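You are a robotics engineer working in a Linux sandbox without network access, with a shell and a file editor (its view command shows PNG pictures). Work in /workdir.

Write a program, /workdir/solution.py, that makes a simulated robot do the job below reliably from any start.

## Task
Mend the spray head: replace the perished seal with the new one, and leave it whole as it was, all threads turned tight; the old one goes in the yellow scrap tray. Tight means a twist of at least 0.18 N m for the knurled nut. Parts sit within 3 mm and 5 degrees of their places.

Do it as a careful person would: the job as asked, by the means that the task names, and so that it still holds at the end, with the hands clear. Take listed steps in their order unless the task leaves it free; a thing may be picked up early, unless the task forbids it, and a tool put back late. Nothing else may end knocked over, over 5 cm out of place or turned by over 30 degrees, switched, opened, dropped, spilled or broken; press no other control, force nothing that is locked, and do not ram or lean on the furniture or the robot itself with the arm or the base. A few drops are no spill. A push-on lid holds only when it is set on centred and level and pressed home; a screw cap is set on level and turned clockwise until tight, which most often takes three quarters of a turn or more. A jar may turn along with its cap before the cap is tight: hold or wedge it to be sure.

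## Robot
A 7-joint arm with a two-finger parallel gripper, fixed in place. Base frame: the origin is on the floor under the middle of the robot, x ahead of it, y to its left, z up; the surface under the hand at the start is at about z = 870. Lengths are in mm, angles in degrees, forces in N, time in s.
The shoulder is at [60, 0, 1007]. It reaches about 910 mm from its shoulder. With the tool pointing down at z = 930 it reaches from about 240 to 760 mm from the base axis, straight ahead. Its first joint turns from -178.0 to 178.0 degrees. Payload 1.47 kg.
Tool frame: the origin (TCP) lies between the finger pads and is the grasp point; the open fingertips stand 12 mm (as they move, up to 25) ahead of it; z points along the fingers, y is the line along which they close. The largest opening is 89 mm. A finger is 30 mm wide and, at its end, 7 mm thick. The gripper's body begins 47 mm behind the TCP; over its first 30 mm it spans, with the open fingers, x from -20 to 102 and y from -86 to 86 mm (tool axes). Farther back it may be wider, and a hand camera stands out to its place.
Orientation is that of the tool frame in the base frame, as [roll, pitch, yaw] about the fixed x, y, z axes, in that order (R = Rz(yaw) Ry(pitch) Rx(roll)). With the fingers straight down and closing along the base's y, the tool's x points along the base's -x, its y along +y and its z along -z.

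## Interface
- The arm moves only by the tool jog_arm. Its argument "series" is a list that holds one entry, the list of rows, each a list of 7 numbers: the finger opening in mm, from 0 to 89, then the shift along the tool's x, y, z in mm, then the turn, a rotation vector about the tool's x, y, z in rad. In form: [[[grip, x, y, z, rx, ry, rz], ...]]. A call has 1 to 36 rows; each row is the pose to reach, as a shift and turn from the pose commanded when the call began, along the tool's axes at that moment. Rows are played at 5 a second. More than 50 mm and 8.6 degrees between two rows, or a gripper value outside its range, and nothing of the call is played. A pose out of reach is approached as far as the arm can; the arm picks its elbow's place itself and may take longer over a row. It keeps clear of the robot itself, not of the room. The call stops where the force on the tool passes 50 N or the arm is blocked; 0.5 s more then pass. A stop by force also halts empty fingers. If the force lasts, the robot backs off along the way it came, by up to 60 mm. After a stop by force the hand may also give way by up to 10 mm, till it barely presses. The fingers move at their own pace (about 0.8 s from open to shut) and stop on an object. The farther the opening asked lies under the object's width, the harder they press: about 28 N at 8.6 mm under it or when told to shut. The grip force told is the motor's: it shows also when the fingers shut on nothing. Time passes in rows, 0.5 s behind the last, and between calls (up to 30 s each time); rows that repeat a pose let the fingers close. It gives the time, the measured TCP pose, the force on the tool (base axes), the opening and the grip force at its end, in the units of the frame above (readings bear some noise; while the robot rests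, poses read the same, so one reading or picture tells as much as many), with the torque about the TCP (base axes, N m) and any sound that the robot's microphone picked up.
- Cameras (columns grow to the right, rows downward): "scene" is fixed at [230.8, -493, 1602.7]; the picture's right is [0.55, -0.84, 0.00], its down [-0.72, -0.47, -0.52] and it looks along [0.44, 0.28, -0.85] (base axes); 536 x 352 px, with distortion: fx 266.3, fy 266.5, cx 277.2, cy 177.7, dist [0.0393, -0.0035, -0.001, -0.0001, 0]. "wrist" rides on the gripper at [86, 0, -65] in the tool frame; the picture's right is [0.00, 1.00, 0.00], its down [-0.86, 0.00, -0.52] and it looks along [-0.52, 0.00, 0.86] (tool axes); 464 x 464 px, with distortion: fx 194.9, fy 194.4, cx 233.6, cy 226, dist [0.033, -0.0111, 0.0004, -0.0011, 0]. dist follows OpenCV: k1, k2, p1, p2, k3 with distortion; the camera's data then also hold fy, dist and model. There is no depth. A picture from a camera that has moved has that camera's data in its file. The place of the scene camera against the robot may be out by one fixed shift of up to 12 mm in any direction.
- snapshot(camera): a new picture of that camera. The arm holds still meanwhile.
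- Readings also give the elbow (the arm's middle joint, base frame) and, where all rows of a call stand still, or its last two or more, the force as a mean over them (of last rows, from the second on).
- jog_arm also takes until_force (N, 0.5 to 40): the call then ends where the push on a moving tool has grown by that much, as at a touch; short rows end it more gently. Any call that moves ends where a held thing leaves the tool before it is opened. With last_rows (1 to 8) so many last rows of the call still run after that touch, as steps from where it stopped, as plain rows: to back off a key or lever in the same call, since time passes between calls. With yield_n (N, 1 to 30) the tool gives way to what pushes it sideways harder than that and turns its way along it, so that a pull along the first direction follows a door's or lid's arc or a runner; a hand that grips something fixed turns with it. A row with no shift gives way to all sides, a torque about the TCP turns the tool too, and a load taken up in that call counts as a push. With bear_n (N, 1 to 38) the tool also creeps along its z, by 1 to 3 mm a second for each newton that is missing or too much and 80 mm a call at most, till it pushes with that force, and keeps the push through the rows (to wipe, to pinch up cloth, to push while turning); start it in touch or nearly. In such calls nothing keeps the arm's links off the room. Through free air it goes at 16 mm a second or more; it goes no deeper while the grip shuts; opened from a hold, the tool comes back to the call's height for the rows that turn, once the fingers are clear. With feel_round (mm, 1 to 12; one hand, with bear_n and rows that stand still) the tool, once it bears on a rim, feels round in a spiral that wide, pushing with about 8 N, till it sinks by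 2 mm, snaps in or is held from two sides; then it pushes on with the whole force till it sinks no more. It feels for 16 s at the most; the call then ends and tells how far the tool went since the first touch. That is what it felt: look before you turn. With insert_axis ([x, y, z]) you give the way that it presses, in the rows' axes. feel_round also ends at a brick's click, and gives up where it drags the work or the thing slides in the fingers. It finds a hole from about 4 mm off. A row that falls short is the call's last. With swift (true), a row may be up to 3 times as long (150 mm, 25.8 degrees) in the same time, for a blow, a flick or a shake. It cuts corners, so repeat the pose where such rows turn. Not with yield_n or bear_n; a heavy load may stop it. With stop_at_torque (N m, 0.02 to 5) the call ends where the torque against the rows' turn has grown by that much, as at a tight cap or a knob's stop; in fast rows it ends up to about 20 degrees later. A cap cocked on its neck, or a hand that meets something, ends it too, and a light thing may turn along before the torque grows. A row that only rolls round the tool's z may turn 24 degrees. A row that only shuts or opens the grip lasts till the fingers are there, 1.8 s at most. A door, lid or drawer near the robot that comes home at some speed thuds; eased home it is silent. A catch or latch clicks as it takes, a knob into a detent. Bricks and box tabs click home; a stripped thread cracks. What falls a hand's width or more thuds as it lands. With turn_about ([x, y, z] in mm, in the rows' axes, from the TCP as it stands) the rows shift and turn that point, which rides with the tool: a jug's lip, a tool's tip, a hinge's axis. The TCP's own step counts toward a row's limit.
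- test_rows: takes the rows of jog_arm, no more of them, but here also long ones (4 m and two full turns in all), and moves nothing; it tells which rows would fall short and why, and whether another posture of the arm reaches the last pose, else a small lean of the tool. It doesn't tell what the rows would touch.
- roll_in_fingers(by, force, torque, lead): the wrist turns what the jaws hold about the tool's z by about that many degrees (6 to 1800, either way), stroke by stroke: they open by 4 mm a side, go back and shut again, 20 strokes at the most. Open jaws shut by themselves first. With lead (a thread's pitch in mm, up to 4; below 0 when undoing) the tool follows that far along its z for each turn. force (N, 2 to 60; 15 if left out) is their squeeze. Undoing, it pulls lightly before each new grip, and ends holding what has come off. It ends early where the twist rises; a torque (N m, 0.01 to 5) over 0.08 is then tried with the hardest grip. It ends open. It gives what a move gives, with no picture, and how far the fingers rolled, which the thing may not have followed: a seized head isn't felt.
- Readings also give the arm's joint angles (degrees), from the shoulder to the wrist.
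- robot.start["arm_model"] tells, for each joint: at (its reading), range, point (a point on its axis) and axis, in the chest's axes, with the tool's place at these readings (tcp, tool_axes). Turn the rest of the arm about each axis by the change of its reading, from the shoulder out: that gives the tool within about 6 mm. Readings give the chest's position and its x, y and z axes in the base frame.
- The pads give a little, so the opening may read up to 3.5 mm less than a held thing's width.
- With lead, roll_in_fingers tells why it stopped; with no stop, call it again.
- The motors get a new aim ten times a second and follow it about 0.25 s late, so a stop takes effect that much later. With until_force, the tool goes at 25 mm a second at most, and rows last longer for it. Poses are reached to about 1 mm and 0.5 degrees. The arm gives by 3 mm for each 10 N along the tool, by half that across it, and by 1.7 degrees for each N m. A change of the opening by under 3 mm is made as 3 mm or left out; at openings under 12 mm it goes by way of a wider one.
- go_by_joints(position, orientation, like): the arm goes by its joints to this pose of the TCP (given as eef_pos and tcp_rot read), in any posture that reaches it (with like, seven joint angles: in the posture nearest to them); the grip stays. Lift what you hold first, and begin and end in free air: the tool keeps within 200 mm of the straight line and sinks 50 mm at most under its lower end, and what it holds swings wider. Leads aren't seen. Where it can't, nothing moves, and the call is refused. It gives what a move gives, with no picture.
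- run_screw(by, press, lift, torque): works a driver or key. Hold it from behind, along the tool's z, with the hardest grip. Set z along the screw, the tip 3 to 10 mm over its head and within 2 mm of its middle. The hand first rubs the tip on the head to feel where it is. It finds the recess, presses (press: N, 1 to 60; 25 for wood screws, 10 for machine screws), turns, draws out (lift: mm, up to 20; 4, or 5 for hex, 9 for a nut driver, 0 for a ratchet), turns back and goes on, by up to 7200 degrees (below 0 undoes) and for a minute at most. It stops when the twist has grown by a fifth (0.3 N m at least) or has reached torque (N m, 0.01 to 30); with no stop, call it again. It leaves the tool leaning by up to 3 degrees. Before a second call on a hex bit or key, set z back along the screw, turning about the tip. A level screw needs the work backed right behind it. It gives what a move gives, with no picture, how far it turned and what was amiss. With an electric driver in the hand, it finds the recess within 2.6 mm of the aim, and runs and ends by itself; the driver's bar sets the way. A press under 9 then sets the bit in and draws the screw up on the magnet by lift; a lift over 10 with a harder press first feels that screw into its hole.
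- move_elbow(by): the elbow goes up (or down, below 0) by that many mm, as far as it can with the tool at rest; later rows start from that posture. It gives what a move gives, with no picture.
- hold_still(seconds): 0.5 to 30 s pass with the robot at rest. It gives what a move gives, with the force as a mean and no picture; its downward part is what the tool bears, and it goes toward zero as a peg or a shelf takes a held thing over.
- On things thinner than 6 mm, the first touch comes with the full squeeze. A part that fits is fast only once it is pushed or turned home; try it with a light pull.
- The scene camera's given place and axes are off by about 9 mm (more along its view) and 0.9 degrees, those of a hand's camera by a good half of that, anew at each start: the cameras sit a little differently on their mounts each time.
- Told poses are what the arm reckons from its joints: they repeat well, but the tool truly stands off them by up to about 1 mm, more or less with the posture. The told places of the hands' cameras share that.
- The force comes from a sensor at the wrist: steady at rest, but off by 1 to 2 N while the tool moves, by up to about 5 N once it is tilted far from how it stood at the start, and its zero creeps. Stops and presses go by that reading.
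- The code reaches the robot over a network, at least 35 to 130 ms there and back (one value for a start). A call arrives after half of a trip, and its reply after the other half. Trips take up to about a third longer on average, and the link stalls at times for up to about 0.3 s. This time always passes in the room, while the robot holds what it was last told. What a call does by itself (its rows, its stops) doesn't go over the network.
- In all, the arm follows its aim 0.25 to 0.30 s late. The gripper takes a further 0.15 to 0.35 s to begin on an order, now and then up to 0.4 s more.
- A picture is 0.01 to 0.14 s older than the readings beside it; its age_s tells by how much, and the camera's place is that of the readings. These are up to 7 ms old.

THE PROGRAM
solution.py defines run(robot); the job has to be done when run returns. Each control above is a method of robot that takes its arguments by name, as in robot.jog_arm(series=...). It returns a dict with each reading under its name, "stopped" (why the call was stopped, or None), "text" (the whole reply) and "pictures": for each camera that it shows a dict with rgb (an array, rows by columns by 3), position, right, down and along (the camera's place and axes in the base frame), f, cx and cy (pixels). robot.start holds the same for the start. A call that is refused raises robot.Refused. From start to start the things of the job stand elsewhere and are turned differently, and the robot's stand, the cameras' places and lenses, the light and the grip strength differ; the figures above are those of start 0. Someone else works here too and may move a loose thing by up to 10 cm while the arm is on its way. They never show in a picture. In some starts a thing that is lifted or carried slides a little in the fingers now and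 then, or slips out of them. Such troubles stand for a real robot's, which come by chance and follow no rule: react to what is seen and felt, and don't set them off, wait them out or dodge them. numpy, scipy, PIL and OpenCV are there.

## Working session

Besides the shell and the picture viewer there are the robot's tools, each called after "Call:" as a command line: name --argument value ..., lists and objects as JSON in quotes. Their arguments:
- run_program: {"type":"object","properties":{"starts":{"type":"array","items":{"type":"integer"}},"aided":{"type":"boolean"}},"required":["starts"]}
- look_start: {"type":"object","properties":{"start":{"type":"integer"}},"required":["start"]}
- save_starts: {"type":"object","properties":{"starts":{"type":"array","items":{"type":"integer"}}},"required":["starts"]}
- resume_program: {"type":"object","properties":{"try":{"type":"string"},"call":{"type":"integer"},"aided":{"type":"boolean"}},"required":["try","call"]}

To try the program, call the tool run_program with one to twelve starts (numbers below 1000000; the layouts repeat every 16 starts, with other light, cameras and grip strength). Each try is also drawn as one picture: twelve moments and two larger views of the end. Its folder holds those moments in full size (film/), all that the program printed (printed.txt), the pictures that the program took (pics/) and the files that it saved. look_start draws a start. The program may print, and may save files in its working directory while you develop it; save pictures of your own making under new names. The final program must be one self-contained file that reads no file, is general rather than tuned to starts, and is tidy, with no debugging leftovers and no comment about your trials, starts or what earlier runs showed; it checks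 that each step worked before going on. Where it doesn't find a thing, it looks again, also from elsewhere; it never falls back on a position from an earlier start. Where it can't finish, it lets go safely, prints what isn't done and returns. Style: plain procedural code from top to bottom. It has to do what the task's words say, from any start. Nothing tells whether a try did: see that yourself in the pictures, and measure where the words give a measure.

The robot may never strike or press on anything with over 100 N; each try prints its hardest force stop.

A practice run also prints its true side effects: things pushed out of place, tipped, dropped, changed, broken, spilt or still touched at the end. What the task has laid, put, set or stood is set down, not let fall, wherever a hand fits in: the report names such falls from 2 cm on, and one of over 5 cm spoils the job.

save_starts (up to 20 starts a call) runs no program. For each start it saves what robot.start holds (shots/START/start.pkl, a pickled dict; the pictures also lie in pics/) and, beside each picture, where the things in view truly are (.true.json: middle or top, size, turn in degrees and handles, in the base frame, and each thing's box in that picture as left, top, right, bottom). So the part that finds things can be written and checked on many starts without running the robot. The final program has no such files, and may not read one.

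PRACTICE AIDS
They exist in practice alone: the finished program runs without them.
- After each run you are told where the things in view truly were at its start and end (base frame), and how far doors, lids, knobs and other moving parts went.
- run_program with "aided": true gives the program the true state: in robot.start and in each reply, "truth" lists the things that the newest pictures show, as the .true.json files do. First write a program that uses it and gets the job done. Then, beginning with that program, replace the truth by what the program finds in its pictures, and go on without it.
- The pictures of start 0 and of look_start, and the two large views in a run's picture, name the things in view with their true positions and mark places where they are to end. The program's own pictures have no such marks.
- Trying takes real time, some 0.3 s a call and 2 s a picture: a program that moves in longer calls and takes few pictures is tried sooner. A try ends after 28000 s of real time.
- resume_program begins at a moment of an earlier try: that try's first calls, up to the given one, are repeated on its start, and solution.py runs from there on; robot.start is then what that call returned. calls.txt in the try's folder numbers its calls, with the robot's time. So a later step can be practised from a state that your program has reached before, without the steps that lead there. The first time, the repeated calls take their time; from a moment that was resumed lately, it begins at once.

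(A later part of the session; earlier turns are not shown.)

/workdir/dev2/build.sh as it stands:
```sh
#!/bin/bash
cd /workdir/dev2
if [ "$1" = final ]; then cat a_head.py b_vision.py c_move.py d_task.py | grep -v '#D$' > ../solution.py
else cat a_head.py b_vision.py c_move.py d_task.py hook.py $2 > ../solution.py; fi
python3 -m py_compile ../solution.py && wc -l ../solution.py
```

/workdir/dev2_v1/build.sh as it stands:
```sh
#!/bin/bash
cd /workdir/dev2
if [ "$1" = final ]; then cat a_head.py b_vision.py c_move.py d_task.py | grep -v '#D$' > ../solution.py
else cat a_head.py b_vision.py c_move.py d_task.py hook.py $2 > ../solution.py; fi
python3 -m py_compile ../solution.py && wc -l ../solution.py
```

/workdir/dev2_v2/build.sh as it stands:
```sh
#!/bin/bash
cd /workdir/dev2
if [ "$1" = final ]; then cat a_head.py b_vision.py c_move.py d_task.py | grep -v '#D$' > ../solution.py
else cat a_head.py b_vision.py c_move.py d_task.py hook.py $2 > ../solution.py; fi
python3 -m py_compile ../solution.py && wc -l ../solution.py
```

```bash
cd /workdir/dev2; cat c_move.py; cat hook.py x_inject.py x_r1.py x_r2.py x_r3.py lg
```

```text
# ---------------------------------------------------------------- room for the hand

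def mark(name, centre, z_top, half=(0, 0), radius=0, yaw=0, z_foot=0, wall=0):
    """Notes an obstacle: an upright box with round corners, hollow if it has a wall."""
    S.solids[name] = [centre[0], centre[1], yaw, *half, radius, z_foot, z_top, wall]


def distances(points, skip=()):
    """How far each point lies from the nearest obstacle."""
    rows = [row for name, row in S.solids.items() if name not in skip]
    if not rows:
        return np.full(len(points), 1000.0)
    x, y, yaw, half_x, half_y, radius, z_foot, z_top, wall = np.array(rows, float).T[:, :, None]
    offset = (points[:, 0] - x + 1j * (points[:, 1] - y)) * np.exp(-1j * np.radians(yaw))

    def beyond(a, b):
        return np.hypot(np.maximum(a, 0), np.maximum(b, 0)) + np.minimum(np.maximum(a, b), 0)

    flat = beyond(abs(offset.real) - half_x, abs(offset.imag) - half_y) - radius
    flat = np.where(wall > 0, abs(flat + wall / 2) - wall / 2, flat)
    return beyond(flat, np.maximum(z_foot - points[:, 2], points[:, 2] - z_top)).min(0)


def hand_balls(gap):
    """The hand and wrist as balls (x, y, z, radius) in the tool frame."""
    y, z = gap / 2, fingertip(gap)
    balls = [(90, b, -68, 21) for b in (-28, 0, 28)] + [(55, 0, -90, 30)]
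    balls += [(0, 0, c, 45) for c in range(-115, -320, -20)]
    balls += [(-41, b, c, 15) for b in (-9, 9) for c in (-82, -104, -126)]
    for side in (1, -1):
        balls += [(a, side * (y + 3.5), z - 3.5, 3.5) for a in (-11.5, 0, 11.5)]
        balls += [(a, side * (y + 6), z - c, 6) for a in (-9, 9) for c in (14, 26, 38)]
        balls += [(0, side * max(y + 22, 35), c, 20) for c in (-45, -65, -85)]
    return np.array(balls, float)


def room(place, stance, gap, skip=(), load=False, over_table=15):
    """How far the hand, with its load if asked, is from touching anything or from its reach's end."""
    axes, balls = tool_axes(stance), hand_balls(gap)
    centres, radii = place + balls[:, :3] @ axes.T, balls[:, 3]
    floor = (centres[:, 2] - radii)[radii > 10].min() - S.table - over_table
    if load and S.held:
        part = THINGS[S.held]
        rim = np.c_[circle(part.radius - 2, 10)[:, :2], np.full(10, 2 - part.height)]
        centres, radii = np.r_[centres, place + axes @ S.hold + rim], np.r_[radii, np.full(10, 2)]
    wrist = place - 247 * axes[:, 2] - SHOULDER
    inward = axes[:, 2] * (wrist @ axes[:, 2]) - wrist
    stretch = 655 - np.linalg.norm(wrist + 76 * inward / np.linalg.norm(inward))
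    return min((distances(centres, skip) - radii).min(), floor, stretch, apart(place, SHOULDER) - 215)


def headings(place):
    """The headings that the wrist can take at this place, clear of its end stop."""
    return bearing(place - SHOULDER) + 360 - S.side * np.arange(166.0, 20.0, -4.0)


def astray(heading):
    """How far the camera is turned from facing away from the cabinet."""
    return abs((heading - bearing(S.out) + 180) % 360 - 180)


def best_stance(task, lean, axis=UP):
    """The heading that leaves the hand the most room at this lean: its cost, the stance and that room.

    A task is (a function that gives its TCP places for a stance, opening, obstacles to skip).
    The fingers are to close at right angles to the part's axis.
    """
    places, gap, skip = task
    options = []
    for heading in headings(places((0, 0))[0]):
        free = min(room(p, (heading, lean), gap, skip) for p in places((heading, lean)))
        cost = 0.4 * max(10 - free, 0) ** 2 + 0.03 * astray(heading) + 250 * (axis @ compass(heading + 90)) ** 2
        options.append((cost, (heading, lean), free))
    return min(options)


def plan_move(source, target, axis=UP):
    """The stance for picking a part up, with a lean that also suits the place where it goes."""
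    best = (np.inf, None, 0)
    for lean in range(0, 36, 3):
        cost, stance, free = best_stance(source, lean, axis)
        later_cost, _, later_free = best_stance(target, lean)
        best = min(best, (0.5 * lean + cost + later_cost, stance, min(free, later_free)))
        if best[0] < 0.5 * (lean + 3):
            break
    note('stance', np.round(best[1]).tolist(), 'room', best[2])  #D
    if best[2] < -4:
        raise GiveUp('there is no room for the hand')
    return best[1]


def widest_swing(places, gap):
    """The widest free range of headings at the head, with as little lean as will do: low, high, lean."""
    best = (0, 0, 0)
    for lean in range(0, 21, 5):
        run = []
        for heading in headings(S.head):
            free = min(room(p, (heading, lean), gap, ('stack',)) for p in places((heading, lean)))
            run = (run + [heading])[-31:] if free > 7 else []
            if run and abs(run[-1] - run[0]) > best[1] - best[0]:
                best = (min(run), max(run), lean)
        if best[1] - best[0] >= 28:
            break
    return best


# ---------------------------------------------------------------- moving

def measured():
    reading = S.reading
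    return np.array(reading['eef_pos'], float), Rotation.from_euler('xyz', reading['tcp_rot'], True).as_matrix()


def stance_now():
    """The stance that the arm was last told, its heading wound as the wrist is."""
    heading = bearing(S.axes[:, 1]) + 90
    wound = bearing(S.place - SHOULDER) + 360 - S.reading['joint angles'][6]
    return np.array([heading + 360 * round((wound - heading) / 360), -np.degrees(np.arcsin(S.axes[2, 0]))])


def relative(place, axes):
    """A pose as a shift and a turn from the one that the arm was last told."""
    return np.r_[S.axes.T @ (place - S.place), Rotation.from_matrix(S.axes.T @ axes).as_rotvec()]


def in_reach(poses):
    """Whether the arm can go through these poses (TCP place, stance), one after the other."""
    rows = [[float(S.gap), *map(float, relative(place, tool_axes(stance)))] for place, stance in poses]
    dbg.calls += 1  #D
    return 'every row is in reach' in S.robot.test_rows(series=[rows])['text']


def jog(steps, **options):
    """Plays steps (opening, TCP place, tool axes); tells whether something stopped them."""
    moves = np.array([relative(place, axes) for _, place, axes in steps])
    rows = [[float(step[0]), *map(float, move)] for step, move in zip(steps, moves)]
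    S.reading = S.robot.jog_arm(series=[rows], **options)
    reached, told = relative(*measured()), moves[-1]
    stopped, short = bool(S.reading['stopped']), 'out of reach' in S.reading['text']
    if short:
        told = reached
    elif stopped:
        path = np.vstack([np.linspace(a, b, 40) for a, b in zip(np.r_[np.zeros((1, 6)), moves], moves)])
        told = path[np.linalg.norm((path - reached) * [1, 1, 1, 100, 100, 100], axis=1).argmin()]
    trace(rows, options, reached - told)  #D
    if np.linalg.norm(S.reading['ft_force']) < 1.5:
        told = told + 0.3 * (reached - told)
    S.place, S.axes = S.place + S.axes @ told[:3], S.axes @ Rotation.from_rotvec(told[3:]).as_matrix()
    S.gap = steps[-1][0]
    if S.held and not gripping():
        name, S.held = S.held, None
        S.tops[name] = at_height(S.place, S.table + THINGS[name].height)
        S.lost.add(name)
        raise Retry(f'the {name} slipped out of the fingers')
    if short:
        lift_elbow()
        raise Retry('the arm fell short')
    return stopped


def lift_elbow():
    """With the elbow on top, the joints stay clear of their end stops."""
    S.reading = S.robot.move_elbow(by=200)
    trace([[S.gap]], {}, np.zeros(6))  #D


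def gripping():
    return S.reading['grip_force'] > 1.5 and 'left' not in str(S.reading['stopped'])


def glide(place, stance=None, gap=None, pace=35.0, **options):
    """Moves straight, pace mm a row; tells whether something stopped the move."""
    start, first = S.place, stance_now()
    S.stance = np.array(S.stance if stance is None else stance, float)
    gap = S.gap if gap is None else gap
    count = int(max(np.linalg.norm(place - start) / pace, np.linalg.norm(S.stance - first) / 7.5)) + 1
    steps = [(gap, start + (place - start) * k / count, tool_axes(first + (S.stance - first) * k / count))
             for k in range(1, count + 1)]
    return any(jog(steps[k:k + 22], **options) for k in range(0, count, 22))


def set_gap(gap):
    jog([(gap, S.place, S.axes)])


def travel(place, stance, gap=None):
    """Goes to a pose through free air: straight if there is room, else by a ramp, else higher and farther out."""
    gap = S.gap if gap is None else gap
    if gap < S.gap and room(place, stance, S.gap) < 10:
        set_gap(gap)
    start, first, wide = S.place, stance_now(), max(gap, S.gap)
    stance = np.array(stance, float)
    high = max(start[2], place[2], S.table + NUT_TOP + 45)
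    routes = [[(place, stance)]]
    if apart(start, place) > 70:
        (lower, _), (upper, pose) = sorted(((start, first), (place, stance)), key=lambda end: end[0][2])
        routes.append([(upper + 70 * compass(bearing(lower - upper)), pose), (place, stance)])
    for near, far in sorted(product((0, 30, 70), repeat=2), key=sum):
        routes.append([(at_height(start + near * S.out, high), first),
                       (at_height(place + far * S.out, high), stance), (place, stance)])

    def least_room(route):
        legs = zip([(start, first)] + route, route)
        return min(room(p + (q - p) * t, a + (b - a) * t, wide, load=True) for (p, a), (q, b) in legs
                   for t in np.linspace(0, 1, int(np.linalg.norm(q - p) / 12 + np.linalg.norm(b - a) / 8) + 2))

    needed = min(10, room(start, first, wide, load=True), room(place, stance, wide, load=True)) - 0.7
    route = next((r for r in routes if least_room(r) > needed), None) or max(routes, key=least_room)
    note('travel', len(route), 'needed', needed, 'has', least_room(route))  #D
    if least_room(route) < min(-5, room(start, first, wide, load=True) - 1):
        raise Retry('the way is blocked')
    for k, (point, pose) in enumerate(route):
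        if k == len(route) - 1 or np.linalg.norm(point - S.place) + np.linalg.norm(pose - S.stance) > 1:
            if glide(point, pose, gap):
                raise Retry('the hand met something on its way')


def rise(height):
    glide(S.place + height * UP, pace=12)



# ---- dev only
import pickle as _pk, traceback as _tb, time as _tm
np.set_printoptions(suppress=True, precision=2, linewidth=220)
dbg = SimpleNamespace(n=0, calls=0, log=None, truth=None, seen={})
def note(*a):
    print(*[round(float(x), 2) if isinstance(x, (float, np.floating)) else x for x in a], file=dbg.log, flush=True)
def keep(picture):
    dbg.n += 1; dbg.calls += 1
    d = dict(picture); d.update(eef_pos=S.reading['eef_pos'], tcp_rot=S.reading['tcp_rot'], gap=S.reading['finger_gap'], mount=S.mount, table=S.table, truth=dbg.truth)
    _pk.dump(d, open(f'x_{dbg.n}.pkl', 'wb')); note(f'#{dbg.calls} pic', dbg.n)
    for t in dbg.truth or []:
        if t['name'] in ('spray head','knurled nut','guard ring','spray plate','swirl disc','perished seal','new seal','scrap tray','repair board','steel parts dish'):
            k = (*t['centre'], t['yaw'], t['tilt']); o = dbg.seen.get(t['name'])
            if o is None or max(abs(a - b) for a, b in zip(k, o)) > 1.5: note('      TRUE', t['name'], k); dbg.seen[t['name']] = k
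_STD = ('t','eef_pos','tcp_rot','ft_force','wrist_torque','finger_gap','grip_force','stopped','text','pictures','truth','joint angles','elbow','chest position','chest axes','mean force',"joints allow a turn about the tool's z of")
def trace(rows, options, err):
    r = S.reading; dbg.calls += 1
    note(f'  #{dbg.calls}', r['t'], len(rows), 'g%.0f' % rows[-1][0], ''.join(f'{k[0]}{v}' for k, v in options.items()), r['eef_pos'], 'e', (S.axes @ err[:3]).round(1), np.degrees(err[3:]).round(1), 'F', r['ft_force'], 'T', r['wrist_torque'][2], 'g', r['finger_gap'], r['grip_force'], 'J', [round(j) for j in r['joint angles']], (r['stopped'] or '')[:70], {k: v for k, v in r.items() if k not in _STD and not k.startswith('stopped in')} or '')
def stage(*a):
    note('=====', *a, 'after call', dbg.calls)
    d = {k: v for k, v in vars(S).items() if k not in ('robot', 'reading', 'overviews')}
    _pk.dump(d, open(f'ck_{dbg.calls}.pkl', 'wb'))
    if a[0] == 'unscrew':
        _pk.dump([SimpleNamespace(**{**vars(v), 'rgb': None, 'maps': {k: v.maps[k] for k in ('open', 'level')}}) for v in S.overviews], open('ck_views.pkl', 'wb'))
def restore(robot, run_dir, call):
    vars(S).clear(); vars(S).update(_pk.load(open(f'/workdir/runs/{run_dir}/ck_{call}.pkl', 'rb')))
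    S.overviews = _pk.load(open(f'/workdir/runs/{run_dir}/ck_views.pkl', 'rb'))
    S.robot, S.reading = robot, robot.start; dbg.calls = call; vars(S).setdefault('fallen', {}); vars(S).setdefault('shunned', [])
class _Spy:
    def __init__(s, r): s.r = r
    def __getattr__(s, k): return getattr(s.r, k)
    def snapshot(s, **k):
        r = s.r.snapshot(**k); dbg.truth = r.get('truth'); return r
_run = run
def run(robot):
    dbg.log = open('log.txt', 'w'); t0 = _tm.time()
    try:
        _run(_Spy(robot))
    except Exception:
        note(_tb.format_exc()); print(_tb.format_exc()[-700:])
    print('t', S.reading['t'], 'real', round(_tm.time() - t0), 'cpu', round(_tm.process_time()))
_print = print
def print(*a, **k):
    _print(*a, **k)
    if 'file' not in k and dbg.log: _print('>>>', *a, file=dbg.log, flush=True)

# test rig: opens the fingers in mid-carry, to practise the recovery
import random as _rd
dbg.drops = {}
_glide = glide
def glide(place, stance=None, gap=None, pace=35.0, **options):
    if S.held and pace == 35.0 and dbg.drops.get(S.held, 0) > 0 and S.held not in S.fallen and apart(place, S.place) > 70 and S.place[2] > dbg.above:
        dbg.drops[S.held] -= 1
        f = dbg.rnd.uniform(0.3, 0.6) if apart(place, S.head) < 60 else dbg.rnd.uniform(0.4, 0.8)
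        a = S.place.copy(); b = a + (place - a) * f; n = int(np.linalg.norm(b - a) / 35) + 1
        note('INJECT', S.held, b)
        g = S.gap; name = S.held
        if dbg.rnd.random() < dbg.flip:
            _glide(a + (b - a) * 0.3, (S.stance[0], 30))
            a = S.place.copy()
        jog([(g if k < n - 3 else S.grip.open, a + (b - a) * min(k + 1, n) / n, S.axes) for k in range(n)] + [(S.grip.open, b, S.axes)] * 3)
    return _glide(place, stance, gap, pace, **options)
dbg.above = 0; dbg.flip = 0
def _run(robot):
    restore(robot, '023_start107', 135)
    note_head(S.head, S.head_axes); map_bench([])
    dbg.rnd = _rd.Random(1); dbg.drops = {'disc': 1, 'plate': 1, 'ring': 1, 'nut': 1}
    try:
        for name in ('disc', 'plate', 'ring', 'nut'):
            shift(name, at_head, fit)
    except (GiveUp, Retry) as e:
        print('Not done', e)
    withdraw()
# turn each parked part over (as if upturned), then let the recovery find it upturned and turn it back
_turn_over = turn_over
def turn_over(*a):
    dbg.turned = True
    return _turn_over(*a)
def _run(robot):
    restore(robot, '023_start107', 135)
    note_head(S.head, S.head_axes); map_bench([])
    try:
        for name in ('plate', 'ring'):
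            note('FLIP', name); dbg.turned = False
            for _ in range(3):
                if name in S.lost: find_part(name)
                S.fallen[name] = SimpleNamespace(axis=UP, upturned=True, on_table=True)
                try:
                    set_right(name)
                except Retry as e:
                    print('rig', e)
                if dbg.turned: break
            shift(name, at_head, fit)
    except (GiveUp, Retry) as e:
        print('Not done', e)
    withdraw()
_shift = shift
def shift(name, target, deliver):
    dbg.drops = {name: 1} if (name, deliver.__name__) in dbg.plan else {}
    return _shift(name, target, deliver)
_run0 = _run
def _run(robot):
    dbg.rnd = _rd.Random(int(abs(robot.start['eef_pos'][0]*1000+robot.start['pictures']['wrist']['f']*100)))
    moves = [(n, 'park') for n in ('nut', 'ring', 'plate', 'disc')] + [('old seal', 'scrap')] + [(n, 'fit') for n in ('new seal', 'disc', 'plate', 'ring', 'nut')]
    dbg.plan = dbg.rnd.sample(moves, 2) + [('plate', dbg.rnd.choice(('park', 'fit')))]
    dbg.flip = 0.3
    print(dbg.plan)
    _run0(robot)
#!/bin/bash
sed -E "s/ e \[[^]]*\] \[[^]]*\]//; s/ J \[[^]]*\]//; s/\{'(stop|out of).*//" | cut -c1-${1:-170}
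```

```bash
cd /workdir/dev2; sed -n 1,450p d_task.py
```

```text
# ---------------------------------------------------------------- finding things

def note_head(top, axes):
    S.head, S.head_axes = at_height(top, S.table), axes
    mark('base', top, S.table + BASE_TOP, (50, 42), yaw=bearing(axes[:, 0]))
    mark('lever', top, S.table + 55, (40, 14), 12, bearing(axes[:, 0]))
    mark('stack', top, S.table + (NUT_TOP + THREAD if 'nut' in S.stack else STUD_TOP), radius=30)
    for name in S.stack:
        S.tops[name] = seated(name)


def note_tray(top, axes):
    S.tray = top
    mark('tray', top, top[2], (47, 29.5), 8, bearing(axes[:, 0]), wall=4.5)


def note_part(name, top):
    S.tops[name] = top
    mark(name, top, top[2], radius=THINGS[name].radius)


def seated(name):
    """The middle of a part's top when it sits on the head."""
    return S.head + (THINGS[name].seat + THINGS[name].height) * UP


def spot(view, name, height, least):
    """A coloured thing anywhere in the view, height over the table: top and axes, or None."""
    found = []
    for near in colour_patches(view, THINGS[name].colour, S.table + height):
        if apart(near, SHOULDER) < 900:
            score, top, axes = match(view, name, near, 40 if THINGS[name].radius > 30 else 15)
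            if name == 'base' and 'ring' in S.stack:
                score = min(score, match(view, 'ring', top + RING_OVER_BASE * UP, 8)[0] + 0.05)
            found.append((score, top, axes))
    score, top, axes = max(found, key=lambda f: f[0], default=(0, None, None))
    note('spot', name, score, top)  #D
    if score < least:
        return None
    if name == 'base':
        crosswise = match(view, name, top, 20, [bearing(axes[:, 1])])[1:]
        top, axes = max((top, axes), crosswise, key=lambda pose: refine(view, name, *pose, rise=12)[2])
    return refine(view, name, top, axes, tilt=3 * (name == 'tray'))[:2]


def overview(azimuth, radius=290, height=300):
    """A picture of the bench from well back, the hand at this azimuth from the shoulder."""
    if S.place[2] < S.table + height - 20:
        glide(at_height(S.place + 80 * S.out * ('cabinet' in S.solids), S.table + height))
    place = at_height(SHOULDER + radius * compass(azimuth), S.table + height)
    if glide(place, (azimuth + 360 - 158 * S.side, 30)):
        raise GiveUp('the hand met something while looking round')
    return look()


def survey():
    """Finds the head, the new seal, the tray and the cabinet from afar."""
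    views, found = [], {}
    wanted = {'base': (BASE_TOP, 0.38), 'new seal': (PEG_SEAT + 8, 0.42), 'tray': (BOARD + 18, 0.5)}

    def take(azimuth, **how):
        views.append(overview(azimuth, **how))
        for name, (height, least) in wanted.items():
            seen = spot(views[-1], name, height, least)
            if seen:
                found[name] = seen

    for azimuth in (-20, 20, -60, 60, -100, 100):
        take(azimuth)
        if 'base' in found:
            break
    else:
        raise GiveUp('the spray head was not found')
    note_head(*found['base'])
    middle = bearing(S.head - SHOULDER)
    lift_elbow()
    take(middle + 22)
    take(middle - 26)
    take(middle, radius=330, height=320)
    for aside in (-45, 45, -10, 10):
        if len(found) < len(wanted) or not find_cabinet(views):
            take(middle + aside, radius=310 - aside / 2)
    if len(found) < len(wanted):
        raise GiveUp(f'not found: {", ".join(sorted(set(wanted) - set(found)))}')
    note_head(*found['base'])
    note_tray(*found['tray'])
    note_part('new seal', found['new seal'][0])
    S.peg, S.overviews = S.tops['new seal'], views
    map_bench(views)


def map_bench(views):
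    """Notes the cabinet over the bench and the board under the work, and closes off what lies beyond its ends."""
    cabinet = find_cabinet(views)
    if cabinet:
        S.out, knob = cabinet
        yaw, lowest = bearing(S.out), S.table + KNOB_ROWS[0]
        mark('cabinet', knob - 224 * S.out, 2000, (200, 900), yaw=yaw, z_foot=lowest - 36)
        for k in range(-3, 4):
            mark(f'knobs {k}', knob + k * KNOB_PITCH * compass(yaw + 90) - 12 * S.out, 2000, (14, 14), yaw=yaw,
                 z_foot=lowest - 13)
        note('cabinet', yaw, dbg.cab, 'head n', (S.head - knob) @ S.out, 'seal n', (S.peg - knob) @ S.out)  #D
    elif 'cabinet' not in S.solids:
        S.out = compass(bearing(SHOULDER - S.head))
    along = np.cross(UP, S.out)
    along *= np.sign((S.head - S.peg) @ along)
    mark('board', S.peg + 88 * along + 34 * S.out, S.table + BOARD, (210, 75), yaw=bearing(along))
    mark('beyond', S.peg + 500 * along, S.table + 270, (200, 200), yaw=bearing(along))
    mark('dish', S.peg - 210 * along + 140 * S.out, S.table + 42, radius=80)


def over_head(stance, gap, clear=16):
    """The TCP place that keeps the fingertips clear by so much over the tight nut."""
    corner = tool_axes(stance)[:, 2] * fingertip(gap) - 15 * np.sin(np.radians(stance[1])) * UP
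    return S.head + (NUT_TOP + clear) * UP - corner


def pick_side():
    """Winds the wrist to that side of its end stop on which the camera can face away from the cabinet."""
    azimuth = bearing(S.head - SHOULDER)
    skew = (bearing(S.out) - bearing((S.head + S.peg) / 2 - SHOULDER)) % 360 - 180
    if skew * S.side < -6:
        place = at_height(SHOULDER + 290 * compass(azimuth), S.table + 300)
        glide(place, (azimuth + 360 - 150 * S.side, 0), 44)
        S.side = -S.side
        if glide(place, (azimuth + 360 - 150 * S.side, 0)):
            raise GiveUp('the hand met something while turning round')


def touch_nut():
    """The height of the nut's top, felt with the shut fingers."""
    task = (lambda s: [over_head(s, 0), over_head(s, 0, 0)], 44, ('stack',))
    stance = plan_move(task, task)
    corner = np.array([15.0 * (stance[1] > 0), 0, fingertip(0)])
    aside = 8 * compass(stance[0]) * (stance[1] > 0)
    place = S.head + NUT_TOP * UP - tool_axes(stance) @ corner + aside
    travel(place + 16 * UP, stance, 0)
    if not glide(place + 4 * UP, pace=2, until_force=3) and not glide(place - 8 * UP, pace=0.8, until_force=3):
        raise Retry('the nut was not felt')
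    place, axes = measured()
    height = (place + axes @ corner)[2]
    rise(16)
    glide(S.place, gap=44)
    return height


def head_edges(view):
    """The edges of the head's base and of its ring in a view, each fitted on its own."""
    near, eye = S.head + BASE_TOP * UP, camera(view)[0]
    yaws = bearing(S.head_axes[:, 0]) + np.arange(-6, 7, 3)
    tries = [match(view, 'base', eye + scale * (near - eye), 16, yaws) for scale in (0.92, 0.96, 1, 1.04, 1.08)]
    top, axes, _ = refine(view, 'base', *max(tries, key=lambda found: found[0])[1:], rise=8)
    ring = refine(view, 'ring', match(view, 'ring', top + RING_OVER_BASE * UP, 8)[1], axes, rise=3)[0]
    edges = [find_edges(view, 'base', top, axes, 1.5),
             find_edges(view, 'ring', ring - RING_OVER_BASE * UP, axes, 1.5, RING_OVER_BASE)]
    note('head_edges', top, np.array([e.agree for e in edges]))  #D
    if edges[0].agree < 0.4:
        raise Retry('the spray head has moved')
    return [e for e in edges if e.agree > 0.4]


def calibrate():
    """Learns how the camera sits on the hand, and the head's exact place and height."""
    edges = []

    def fit_head(view, rise):
        edges.extend(head_edges(view))
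        before = S.mount
        top, axes = solve(edges, at_height(S.head, S.table + BASE_TOP), S.head_axes, rise, mount=True)
        agree = [find_edges(e.view, e.name, top, axes, 1.5, e.over).agree for e in edges]
        note('calibrate', top, np.array(agree), S.mount)  #D
        if min(agree) < 0.3:
            S.mount = before
            raise Retry('the spray head has moved')
        note_head(top, axes)

    travel(S.head + 130 * S.out + 170 * UP, (min(headings(S.head), key=astray), 30), 76)
    lift_elbow()
    front = look()
    seen = spot(front, 'base', BASE_TOP, 0.38)
    if not seen:
        survey()
        raise Retry('the spray head has moved')
    note_head(*seen)
    fit_head(front, 1)
    poses = [(S.head + 30 * S.out + 38 * compass(h) + 150 * UP, (h, 12), 76) for h in headings(S.head)]
    fan = [pose for pose in poses if astray(pose[1][0]) < 90 and room(*pose) > 5]
    if not fan:
        raise GiveUp('there is no room for the hand at the spray head')
    for k in (0, len(fan) // 2, -1):
        travel(*fan[k])
        fit_head(look(), 1)
    lift_elbow()
    map_bench(S.overviews + [front])
    height = touch_nut()
    if abs(height - S.table - NUT_TOP) > 8:
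        raise Retry('the nut is not felt where it is seen')
    S.table = height - NUT_TOP
    note_head(S.head, S.head_axes)
    S.calibrated = True
    fit_head(look(), 0)
    map_bench(S.overviews + [front])
    seen = spot(front, 'tray', BOARD + 18, 0.45)
    if seen:
        note_tray(*seen)
    seen = spot(front, 'new seal', PEG_SEAT + 8, 0.42)
    if seen:
        note_part('new seal', seen[0])


def see_head(view):
    """Updates the head's place from its red base; False if it is not where it was."""
    yaw = bearing(S.head_axes[:, 0])
    score, top, axes = match(view, 'base', S.head + BASE_TOP * UP, 12, yaw + np.arange(-12, 13, 3))
    top, axes, agree = refine(view, 'base', top, axes, reaches=(3, 2, 1.5))
    note('head', score, agree, top - S.head, bearing(axes[:, 0]) - yaw)  #D
    if score < 0.33 or agree < 0.4:
        return False
    note_head(top, axes)
    return True


def view_from(point):
    """A picture with the hand over this point, or as little farther from the cabinet as it has room."""
    gap = S.gap if S.held else 70
    for outward in range(0, 121, 20):
        place = at_height(point + outward * S.out, S.table + NUT_TOP + 55)
        options = [(room(place, (h, 8), gap), h) for h in headings(place)[:16]]
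        free, heading = max(options, key=lambda option: min(option[0], 15))
        if free > 5:
            travel(place, (heading, 8), gap)
            return look()
    return None


def vantage_points(near):
    """Moves the camera to one place after another over the bench, the nearest first; yields the views."""
    along = np.cross(UP, S.out)
    middle = (S.head + S.peg) / 2
    points = [middle + a * along + b * S.out for a in (-130, 0, 130) for b in (50, 150, 250)]
    for point in [near + 40 * S.out] + sorted(points, key=lambda p: apart(p, near)):
        view = view_from(point)
        if view:
            yield view


def find_head():
    for view in vantage_points(S.head + 40 * S.out):
        for height in (BASE_TOP, BASE_TOP - BOARD):
            seen = spot(view, 'base', height, 0.38)
            if seen:
                return note_head(*seen)
    raise GiveUp('the spray head is lost')


def find_tray():
    for view in vantage_points(S.tray + 30 * S.out):
        seen = spot(view, 'tray', BOARD + 18, 0.45)
        if seen:
            return note_tray(*seen)
    raise GiveUp('the scrap tray is lost')


def see_part(view, name, near, reach):
    """The middle of a part's top, within reach of near and at its height, or None."""
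    score, top, axes = match(view, name, near, reach)
    top, axes, agree = refine(view, name, top, axes, reaches=(2, 1.5, 1.5))
    note('part', name, score, agree, top - near)  #D
    return top if score > 0.4 and agree > (0.25 if name == 'old seal' else 0.55) else None


def search(views, shape, near, reach, feet):
    """Matches (score, top, axes), the best first, of a thing that may lie askew at any of these heights."""
    leans = [np.eye(3)] + [turn(tilt * compass(way)) for tilt in (14, 32) for way in range(0, 360, 45)]
    poses = [lean @ turn([0, 0, yaw]) for lean in leans for yaw in THINGS[shape].yaws]
    levels = [at_height(near, S.table + foot + THINGS[shape].height) for foot in feet]
    return sorted((one for level in levels for one in matches(views, shape, level, reach, poses)),
                  key=lambda one: -one[0])


def likely_places(view, name, shapes):
    """Where a lost part's top may be, the likeliest first: on the head, or on the bench clear of the other parts."""
    part = THINGS[name]
    found = search([view], name, S.head, 20, (part.seat, part.entry))[:1]
    for shape in shapes:
        others = [S.head + 74 * UP] + [top for other, top in S.tops.items() if other != name]
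        taken = list(project(view, np.array(others)))
        for one in search([view], shape, S.place + 10 * S.axes[:, 0], 100, (0, 8, 18, 32)):
            pixel = project(view, one[1])
            if len(taken) < len(others) + 2 and np.linalg.norm(taken - pixel, axis=1).min() > 14:
                found.append(one)
                taken.append(pixel)
    note('likely', [(round(float(s), 2), t.round()) for s, t, _ in found])  #D
    return [top for score, top, _ in sorted(found, key=lambda one: -one[0]) if score > 0.33]


def inspect(name, shapes, near):
    """How a part lies whose top is about at near, from two close views: its middle, axis and shape, or None."""
    part = THINGS[name]
    views = [view_from(near + 20 * S.out + aside * np.cross(UP, S.out)) for aside in (-45, 45)]
    feet = near[2] - S.table - part.height + np.arange(-12, 13, 4)
    best = (-1, None)
    for shape in shapes if all(views) else ():
        _, top, axes = search(views, shape, near, 20, feet)[0]
        for reach in (3, 2, 1.5, 1.5, 1.5):
            edges = [find_edges(view, shape, top, axes, reach) for view in views]
            top, axes = solve(edges, top, axes, 5, 10)
        agree = np.mean([e.agree for e in edges]) - 0.17 * (THINGS[shape].colour == 'level')
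        merit = agree - 0.3 * np.hypot(*axes[:2, 2])
        note('inspect', shape, agree, top, np.degrees(np.arccos(axes[2, 2])))  #D
        if agree > {'old seal': 0.4, 'nut': 0.66}.get(name, 0.5) and merit > best[0]:
            best = (merit, (top - axes[:, 2] * part.height / 2, axes[:, 2], shape))
    return best[1]


def note_found(name, middle, axis, shape):
    """Notes a part as seated on the head, as standing on the table, or else as fallen."""
    part = THINGS[name]
    foot, level = middle[2] - part.height / 2 - S.table, axis[2] > np.cos(np.radians(6))
    S.lost.discard(name)
    S.fallen.pop(name, None)
    if level and abs(foot - part.seat) < 4 and apart(middle, S.head) < 4:
        S.stack.add(name)
        S.tops[name] = seated(name)
        return
    on_table = level and foot < 4
    note_part(name, at_height(middle, S.table + part.height + (0 if on_table else foot)))
    if shape != name or not on_table or any(apart(middle, place) < 5 for place in S.shunned):
        S.fallen[name] = SimpleNamespace(axis=axis, upturned=shape != name, on_table=on_table)


def find_part(name):
    """Searches the head and the bench for a part that is not where it was left, whichever way up it lies."""
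    shapes = [shape for shape in (name, f'upturned {name}') if shape in THINGS]
    S.solids.pop(name, None)
    if apart(S.place, S.head) < 50:
        rise(max(S.table + STUD_TOP + 32 - S.place[2], 0))
    for view in vantage_points(S.tops[name]):
        for top in likely_places(view, name, shapes):
            seen = inspect(name, [name] if top[2] > S.table + THINGS[name].seat else shapes, top)
            if seen:
                return note_found(name, *seen)
    raise GiveUp(f'the {name} is lost')


# ---------------------------------------------------------------- handling parts

def grip_of(name):
    """How a part is taken where it lies now. The ring is soft off the head, so there it is taken by its wall."""
    part = THINGS[name]
    width = 2 * part.radius
    if name in S.fallen:
        squeeze = 44 if name == 'ring' else part.squeeze
        return SimpleNamespace(offset=0, width=width, play=width - squeeze + 1, open=width + 13, squeeze=squeeze,
                               release=width + 11, tips=part.tips, short=0, shifts=(-10, 10))
    if name == 'ring' and name not in S.stack:
        return RING_WALL
    return SimpleNamespace(offset=0, width=width, play=3.5, open=width + 11, squeeze=part.squeeze,
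                           release=width + 8, tips=part.tips, short=0, shifts=())


def grip_place(name, top, stance, grip):
    """The TCP place for holding a part whose top is at top.

    A leaning finger grips near its low corner; in a tight spot the grip may be shifted along the pads.
    """
    height, slope = THINGS[name].height, np.sin(np.radians(stance[1]))
    places = []
    for shift in (0 if grip is RING_WALL else np.clip(stance[1], -6, 6), *grip.shifts):
        tips = grip.tips + (grip is not RING_WALL) * max(15 * abs(slope) - shift * slope - 0.7, 0)
        if not places or tips < height - 3:
            places.append(top + (tips - height) * UP - tool_axes(stance) @ [shift, -grip.offset, fingertip(grip.width)])
    if len(places) == 1:
        return places[0]
    return max(places, key=lambda place: min(room(place, stance, grip.open, (name,)), 3))


def headroom(name, top, on_head):
    """How far a part has to be lifted from there to be carried off."""
    foot = top[2] - THINGS[name].height - S.table
    return max((STUD_TOP + 6 if on_head else BOARD + 24) - foot, 20)


def task_at(name, top, grip, on_head):
    def places(stance):
        low = grip_place(name, top, stance, grip)
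        return [low, low + headroom(name, top, on_head) * UP]

    raised = top[2] - THINGS[name].height > S.table + BOARD - 2
    return places, grip.open, (name,) + ('board',) * int(raised) + ('stack', 'lever') * on_head


def held_top():
    place, axes = measured()
    return place + axes @ S.hold


def carry_place(top):
    """The TCP place that brings the top of the held part to top."""
    return top - tool_axes(S.stance) @ S.hold


def missed(name, how):
    """The Retry for a part that was not to be had. Off the head, it is then looked for anew."""
    if name not in S.stack:
        S.lost.add(name)
        S.shunned.append(S.tops[name])
    return Retry(f'the {name} {how}')


def pick(name, target):
    """Looks at a part from close by, grips it and lifts it. target gives the task that follows."""
    grip, on_head = grip_of(name), name in S.stack
    for _ in range(5):
        top = S.tops[name]
        here = task_at(name, top, grip, on_head)
        stance = plan_move(here, target(name, grip))
        travel(here[0](stance)[1], stance, grip.open)
        view = look()
        if on_head:
            if not see_head(view):
                find_head()
                continue
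        else:
            seen = see_part(view, name, top, 20)
            if seen is None:
                raise missed(name, 'is not seen where it was')
            note_part(name, seen)
        if apart(top, S.tops[name]) < 5:
            return take(name, grip)
    raise Retry(f'the {name} does not stay in its place')


def take(name, grip):
    """Lowers the open fingers round the part under them, grips it and lifts it."""
    top, hover, on_head = S.tops[name], S.place[2], name in S.stack
    low = grip_place(name, top, S.stance, grip)
    if apart(low, S.place) > 1:
        glide(at_height(low, hover))
    met = glide(low, pace=4, until_force=4)
    if met:
        rise(1.5)
    if met and S.place[2] > low[2] + grip.play or not close_on(name, top, grip):
        rise(hover - S.place[2])
        raise missed(name, 'was not caught')
    if glide(at_height(S.place, hover), pace=4.5, until_force=5):
        glide(low, pace=3)
        let_go()
        if on_head:
```

```bash
cd /workdir/dev2; sed -n 451,900p d_task.py
```

```text
            S.stack.add(name)
        rise(hover - S.place[2])
        raise missed(name, 'does not come away')
    note_head(S.head, S.head_axes)


def close_on(name, top, grip):
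    """Shuts the fingers on a part; if they do not find it between them, they open again."""
    set_gap(grip.squeeze)
    if abs(S.reading['finger_gap'] - grip.width) > grip.play or not gripping():
        set_gap(grip.open)
        return False
    place, axes = measured()
    S.held, S.grip, S.lean, S.hold = name, grip, S.stance[1], axes.T @ (top - place)
    S.hold[1] = -grip.offset
    S.stack.discard(name)
    S.solids.pop(name, None)
    return True


def let_go(gap=None):
    name, top = S.held, held_top()
    S.held = None
    set_gap(gap or S.grip.release)
    return name, top


def see_held(view):
    """Measures how the part lies in the fingers."""
    name, near = S.held, held_top()
    score, top, axes = match(view, name, near, 8)
    top, axes, agree = refine(view, name, top, axes, reaches=(2, 1.5, 1.5))
    free, leaning, free_agree = refine(view, name, top, axes, 3, 5, reaches=(2, 1.5, 1.5))
    place, hand = measured()
    note('held', name, score, agree, hand.T @ (top - near), 'free', free_agree, hand.T @ (free - near), np.degrees(hand.T @ leaning[:, 2])[:2])  #D
    if score > 0.3 and agree > 0.45 and name != 'old seal':
        S.hold = hand.T @ (top - place)


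def lower_onto(top, slack=4):
    """Lowers the held part toward top until it touches; returns how far above top it ended."""
    gentle = 0.7 if 'seal' in S.held else 1.0
    goal = carry_place(top)
    if S.place[2] - goal[2] < 5 or not glide(goal + 3 * UP, pace=4, until_force=3):
        glide(goal - slack * UP, pace=gentle, until_force=3)
    return held_top()[2] - top[2]


def free_spot(name, grip, lean=0):
    """The top of a part as it would stand on the best bare spot of the bench before the board."""
    along = np.cross(UP, S.out)
    middle = at_height((S.head + S.peg) / 2, S.table)
    middle += S.out * ((S.peg - middle) @ S.out)
    points = np.array([middle + a * along + b * S.out for a in range(-200, 201, 20) for b in range(160, 261, 20)])
    points = [p for p in points[distances(points + 2 * UP, (name, 'board')) > 58]
              if all(apart(p, q) > 30 for q in S.shunned)]
    upturned = name in S.fallen and S.fallen[name].upturned
    for point in sorted(points, key=lambda p: apart(p, S.head) + 2000 * max(clutter(p) - 0.02, 0)):
        top = point + THINGS[name].height * UP
        if apart(point, SHOULDER) > 270 and best_stance(task_at(name, top, grip, False), lean)[2] > 8:
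            if not upturned or swing_heading(name, top, 4) is not None:
                return top
    raise GiveUp(f'there is no free spot for the {name}')


def clutter(point):
    """The sharpest edge about this point of the bench, as the overview that shows the least has it."""
    key = tuple(np.round(point[:2] / 10))
    if key not in S.clutter:
        sharpest = []
        for view in S.overviews:
            if plan(view, 'open', point, 18, 2.5).min() > 0:
                shade = cv2.GaussianBlur(np.log(plan(view, 'level', point, 18, 2.5)), (0, 0), 1)
                sharpest.append(np.hypot(*np.gradient(shade)).max())
        S.clutter[key] = min(sharpest, default=0.05)
    return S.clutter[key]


def at_spot(name, grip):
    return task_at(name, free_spot(name, grip), grip, False)


def at_tray(name, grip):
    places, _, skip = task_at(name, S.tray - 6 * UP, grip, False)
    return places, 37.5, skip


def at_head(name, grip):
    return task_at(name, seated(name), grip, True)


def carry(task, top, on_head):
    """Brings the held part over top, level and ready to be lowered."""
    _, stance, free = best_stance(task, S.lean)
    if free < -4:
        raise Retry(f'there is no room for the hand as it holds the {S.held}')
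    travel(top + headroom(S.held, top, on_head) * UP - tool_axes(stance) @ S.hold, stance)


def park():
    """Stands the held part on the bench."""
    name = S.held
    top = free_spot(name, S.grip, S.lean)
    carry(task_at(name, top, S.grip, False), top, False)
    lower_onto(top)
    note_part(name, at_height(let_go()[1], top[2]))
    S.lost.add(name)
    rise(headroom(name, top, False))
    seen = None if name in S.fallen else see_part(look(), name, S.tops[name], 12)
    if seen is not None:
        note_part(name, seen)
        S.lost.discard(name)


def scrap():
    """Lays the held seal in the scrap tray."""
    name = S.held
    for _ in range(4):
        aim = S.tray
        carry(at_tray(name, S.grip), aim - 6 * UP, False)
        view = look()
        top, axes, agree = refine(view, 'tray', *match(view, 'tray', aim, 15)[1:], rise=3, tilt=3)
        note('tray', agree, top - S.tray)  #D
        if agree < 0.45:
            find_tray()
        else:
            note_tray(top, axes)
            if apart(aim, top) < 6:
                break
    else:
        raise Retry('the scrap tray does not stay in its place')
    glide(at_height(carry_place(S.tray), S.place[2]))
    lower_onto(S.tray - 6 * UP, 10)
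    S.tops[name] = at_height(let_go(37.5)[1], S.tray[2] - 6)
    rise(28)
    if see_part(look(), name, S.tops[name], 15) is None:
        S.lost.add(name)


def find_way_in(name):
    """Dabs the held part down round the head's axis until it slides on."""
    part = THINGS[name]
    grid = np.dstack(np.meshgrid(np.arange(-3.5, 3.6, 0.25), np.arange(-3.5, 3.6, 0.25), [0.0]))
    grid = grid.reshape(29, 29, 3)
    chance = np.exp(-(grid ** 2).sum(-1) / (2 * 0.9 ** 2))
    mouth = S.head + (part.entry + part.height) * UP
    drift = np.zeros(3)
    for _ in range(16):
        offset = grid.reshape(-1, 3)[cv2.GaussianBlur(chance, (0, 0), 1.5).argmax()]
        for _ in range(3):
            glide(carry_place(mouth + offset - drift + 2.5 * UP), pace=4, until_force=4)
            miss = at_height(held_top() - mouth - offset, 0)
            drift += 0.7 * miss
            if np.linalg.norm(miss) < 0.35:
                break
        glide(carry_place(mouth + offset - drift - 4 * UP), pace=0.7, until_force=3)
        ended = held_top() - mouth
        note('dab', name, offset, ended, drift)  #D
        if ended[2] < -2.5:
            return True
        chance *= 1 - 0.85 * np.exp(-(((grid - at_height(ended, 0)) ** 2).sum(-1) / 0.7 ** 2) ** 2)
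    return False


def fit():
    """Puts the held part on the head."""
    name = S.held
    for _ in range(4):
        aim = seated(name)
        carry(at_head(name, S.grip), aim, True)
        view = look()
        if not see_head(view):
            find_head()
        elif apart(aim, S.head) < 5:
            break
    else:
        raise Retry('the spray head does not stay in its place')
    see_held(view)
    hover = S.place[2]
    if not find_way_in(name) or not slide_home(name):
        rise(hover - S.place[2])
        raise Retry(f'the {name} does not go on')
    let_go()
    S.stack.add(name)
    rise(hover - S.place[2])
    view = look()
    if not see_head(view):
        find_head()
    elif name != 'nut':
        seen = see_part(view, name, seated(name), 8)
        if seen is None or apart(seen, S.head) > 2.2:
            S.stack.discard(name)
            S.lost.add(name)


def slide_home(name):
    """Lowers the part that has found its way in; tells whether it went all the way."""
    height = seated(name)[2] + S.grip.short
    for _ in range(4):
        off = lower_onto(at_height(held_top(), height), 0 if S.grip.short else 4)
        note('fitted off', name, off)  #D
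        if off < 1.5:
            return True
    return False


def swing_heading(name, top, least):
    """The roomiest heading at which the hand can swing far back and forth at a part on the table, or None."""
    place, gap = at_height(top, S.table + 25), 2 * THINGS[name].radius + 13
    free = {heading: min(room(place, (heading, lean), gap, (name,), over_table=-10) for lean in (BACK, 0, FORTH))
            for heading in headings(top)}
    for heading in sorted(free, key=free.get, reverse=True)[:10]:
        poses = [(place + 100 * UP, (heading, 0)), (place, (heading, BACK)), (place, (heading, FORTH))]
        if free[heading] > least and in_reach(poses):
            return heading
    return None


def turn_over(name, heading):
    """Turns a part over where it lies: a quarter turn onto its rim, a new grip, and another quarter."""
    part, grip, axes = THINGS[name], grip_of(name), tool_axes((heading, BACK))
    middle = at_height(S.tops[name], S.table + part.height / 2)
    S.lost.add(name)
    for toward, rest in ((-UP, part.radius), (compass(heading), part.height / 2)):
        at_tips = middle + toward * part.height / 4
        corner = at_tips - axes[:, 0] * (at_tips[2] - S.table - 1.5) / axes[2, 0]
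        low = corner - axes @ [-15, 0, fingertip(grip.width)]
        if toward[2]:
            travel(low + 45 * UP, (heading, BACK), grip.open)
        else:
            glide(low + 5 * UP, (heading, BACK))
        met = glide(low, pace=3, until_force=4)
        if met and S.place[2] > low[2] + 3 or not close_on(name, middle, grip):
            rise(60)
            raise missed(name, 'was not caught')
        S.lean = FORTH
        rise(25)
        glide(at_height(middle, S.table + part.radius + 18) - tool_axes((heading, FORTH)) @ S.hold, (heading, FORTH))
        lower_onto(at_height(middle, S.table + rest))
        middle = at_height(let_go(grip.width + 6)[1], S.table + rest)
    note_part(name, at_height(middle, S.table + part.height))
    rise(45)


def set_right(name):
    """Turns over a fallen part if there is room for that; any other is stood on a bare spot first."""
    lie, top, grip = S.fallen[name], S.tops[name], grip_of(name)
    if lie.upturned and lie.on_table:
        heading = swing_heading(name, top, 1)
        if heading is not None:
            return turn_over(name, heading)
        S.shunned.append(top)
    here = task_at(name, top, grip, bool(top[2] > S.table + THINGS[name].seat))
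    stance = plan_move(here, at_spot(name, grip), lie.axis)
    travel(here[0](stance)[1], stance, grip.open)
    take(name, grip)
    S.lean = np.clip(S.lean - np.degrees(np.arcsin(lie.axis @ compass(stance[0]))), -30, 30)
    park()


def arrived(name, deliver):
    if deliver is fit:
        return name in S.stack
    if deliver is scrap:
        return apart(S.tops[name], S.tray) < 35
    return name not in S.fallen and S.tops[name][2] < S.table + THINGS[name].height + 3


def shift(name, target, deliver):
    """Picks a part and delivers it, as often as it takes."""
    stage(name, deliver.__name__)  #D
    for _ in range(14):
        try:
            if S.held:
                park()
            if name in S.lost:
                find_part(name)
            if arrived(name, deliver):
                return
            if name in S.fallen:
                set_right(name)
            else:
                pick(name, target)
                deliver()
        except Retry as trouble:
            print(f'{trouble}; trying again')
    raise GiveUp(f'the {name} could not be put in its place')


# ---------------------------------------------------------------- the nut

def nut_place(stance, press=0.0):
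    """The TCP place that holds the nut, wherever it stands on its thread."""
    return grip_place('nut', S.head + (NUT_TOP - press) * UP, stance, grip_of('nut'))


def swing(gap, heading, press, pace):
    """Steps that turn the hand about the head's axis, from its stance to this heading."""
    first, lean = stance_now()[0], S.stance[1]
    count = int(abs(heading - first) / (min(pace, 8) if lean else pace)) + 1
    S.stance = np.array([heading, lean])
    return [(gap, nut_place((h, lean), press), tool_axes((h, lean))) for h in np.linspace(first, heading, count + 1)]


def reach_nut():
    """Lowers the open fingers round the nut; returns the headings between which they can turn it."""
    for _ in range(4):
        aim = S.head
        low, high, lean = widest_swing(lambda s: [nut_place(s), nut_place(s, -25)], 36)
        note('swing', low, high, lean)  #D
        if high - low < 12:
            raise GiveUp('there is no room to turn the nut')
        stance = (min(low, high, key=astray), lean)
        travel(nut_place(stance, -25), stance, 36)
        if not see_head(look()):
            find_head()
        elif apart(aim, S.head) < 5:
            glide(nut_place(stance, -25))
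            if not glide(nut_place(stance), pace=4, until_force=4):
                return low, high
            glide(nut_place(stance, -25))
    raise Retry('the fingers do not get round the nut')


def leave_nut():
    set_gap(36)
    rise(25)


def regrip(heading):
    """Lets go of the nut and grips it anew at this heading."""
    steps = [(34, S.place, S.axes)] + swing(34, heading, 0, 23)
    jog(steps + [steps[-1], (THINGS['nut'].squeeze, *steps[-1][1:])])
    if not 24 < S.reading['finger_gap'] < 29:
        leave_nut()
        raise Retry('the nut is not between the fingers')


def unscrew():
    """Undoes the nut until a light pull finds it free."""
    low, high = reach_nut()
    while S.undone < THREAD + 4:
        regrip(low)
        jog(swing(S.gap, high, 0, 23))
        S.undone += (high - low) / 360
        if S.undone > THREAD + 0.1:
            held_back = glide(S.place + 3 * UP, pace=0.6, until_force=2.5)
            glide(nut_place(S.stance), pace=1.5)
            if not held_back:
                S.undone = THREAD
                return leave_nut()
    leave_nut()
    raise GiveUp('the nut does not come off')


def screw_down():
    """Runs the nut down its thread, the last part in short steps, until it is tight."""
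    low, high = reach_nut()
    regrip(high)
    while S.reading['wrist_torque'][2] < TIGHT:
        if S.undone < -4:
            leave_nut()
            raise GiveUp('the nut does not get tight')
        if S.stance[0] - low < 2:
            regrip(high)
        heading = S.stance[0]
        if S.undone > (heading - low) / 360 + 0.1:
            jog(swing(S.gap, low, 1.2, 23), stop_at_torque=TIGHT)
        else:
            jog(swing(S.gap, max(heading - 8, low), 2, 8))
        S.stance[0] = stance_now()[0]
        S.undone -= (heading - S.stance[0]) / 360
    note('tight', S.undone, S.reading['wrist_torque'])  #D
    leave_nut()
    if abs(touch_nut() - S.table - NUT_TOP) > 1.5:
        raise GiveUp('the nut is tight but stands too high')


# ---------------------------------------------------------------- the job

def persist(step):
    stage(step.__name__)  #D
    for _ in range(5):
        try:
            return step()
        except Retry as trouble:
            print(f'{trouble}; trying again')
    raise GiveUp(f'{step.__name__} kept failing')


def withdraw():
    """Sets down whatever is held and takes the hand away from the work."""
    if S.held:
        with suppress(Retry, GiveUp):
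            park()
    with suppress(Retry):
        if S.held:
            glide(at_height(S.place, S.table + fingertip(S.gap)), pace=2, until_force=3)
    if S.held:
        let_go()
    elif gripping():
        set_gap(36)
    with suppress(Retry):
        glide(at_height(S.place, max(S.place[2], S.table + NUT_TOP + 45)), pace=5, until_force=8)
    with suppress(Retry):
        glide(at_height(S.place + 110 * S.out, max(S.place[2], S.table + 190)))


def run(robot):
    vars(S).clear()
    S.robot, S.reading = robot, robot.start
    S.place, S.axes = measured()
    S.stance, S.gap = stance_now(), 89
    S.side = 1 if robot.start['joint angles'][6] > 0 else -1
    S.mount, S.calibrated, S.table, S.out = np.zeros(6), False, 870.0, compass(180)
    S.solids, S.tops, S.clutter, S.held, S.undone = {}, {}, {}, None, 0.0
    S.lost, S.fallen, S.shunned = set(), {}, []
    S.stack = {'old seal', 'disc', 'plate', 'ring', 'nut'}
    try:
        persist(survey)
        pick_side()
        persist(calibrate)
        persist(unscrew)
        for name in ('nut', 'ring', 'plate', 'disc'):
            shift(name, at_spot, park)
        shift('old seal', at_tray, scrap)
        for name in ('new seal', 'disc', 'plate', 'ring', 'nut'):
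            shift(name, at_head, fit)
        persist(screw_down)
        print('The spray head is mended.')
    except (GiveUp, Retry, robot.Refused) as trouble:
        print(f'Not done: {trouble}.')
    withdraw()
```

```bash
cd /workdir/dev2; ./build.sh dev; nproc; free -g; df -h /workdir | tail -1; du -sh /workdir/runs
```

```text
1511 ../solution.py
2
               total        used        free      shared  buff/cache   available
Mem:               3           0           3           0           0           3
Swap:              0           0           0
/dev/vda        252G  3.9G   78G   5% /
2.4G	/workdir/runs
```

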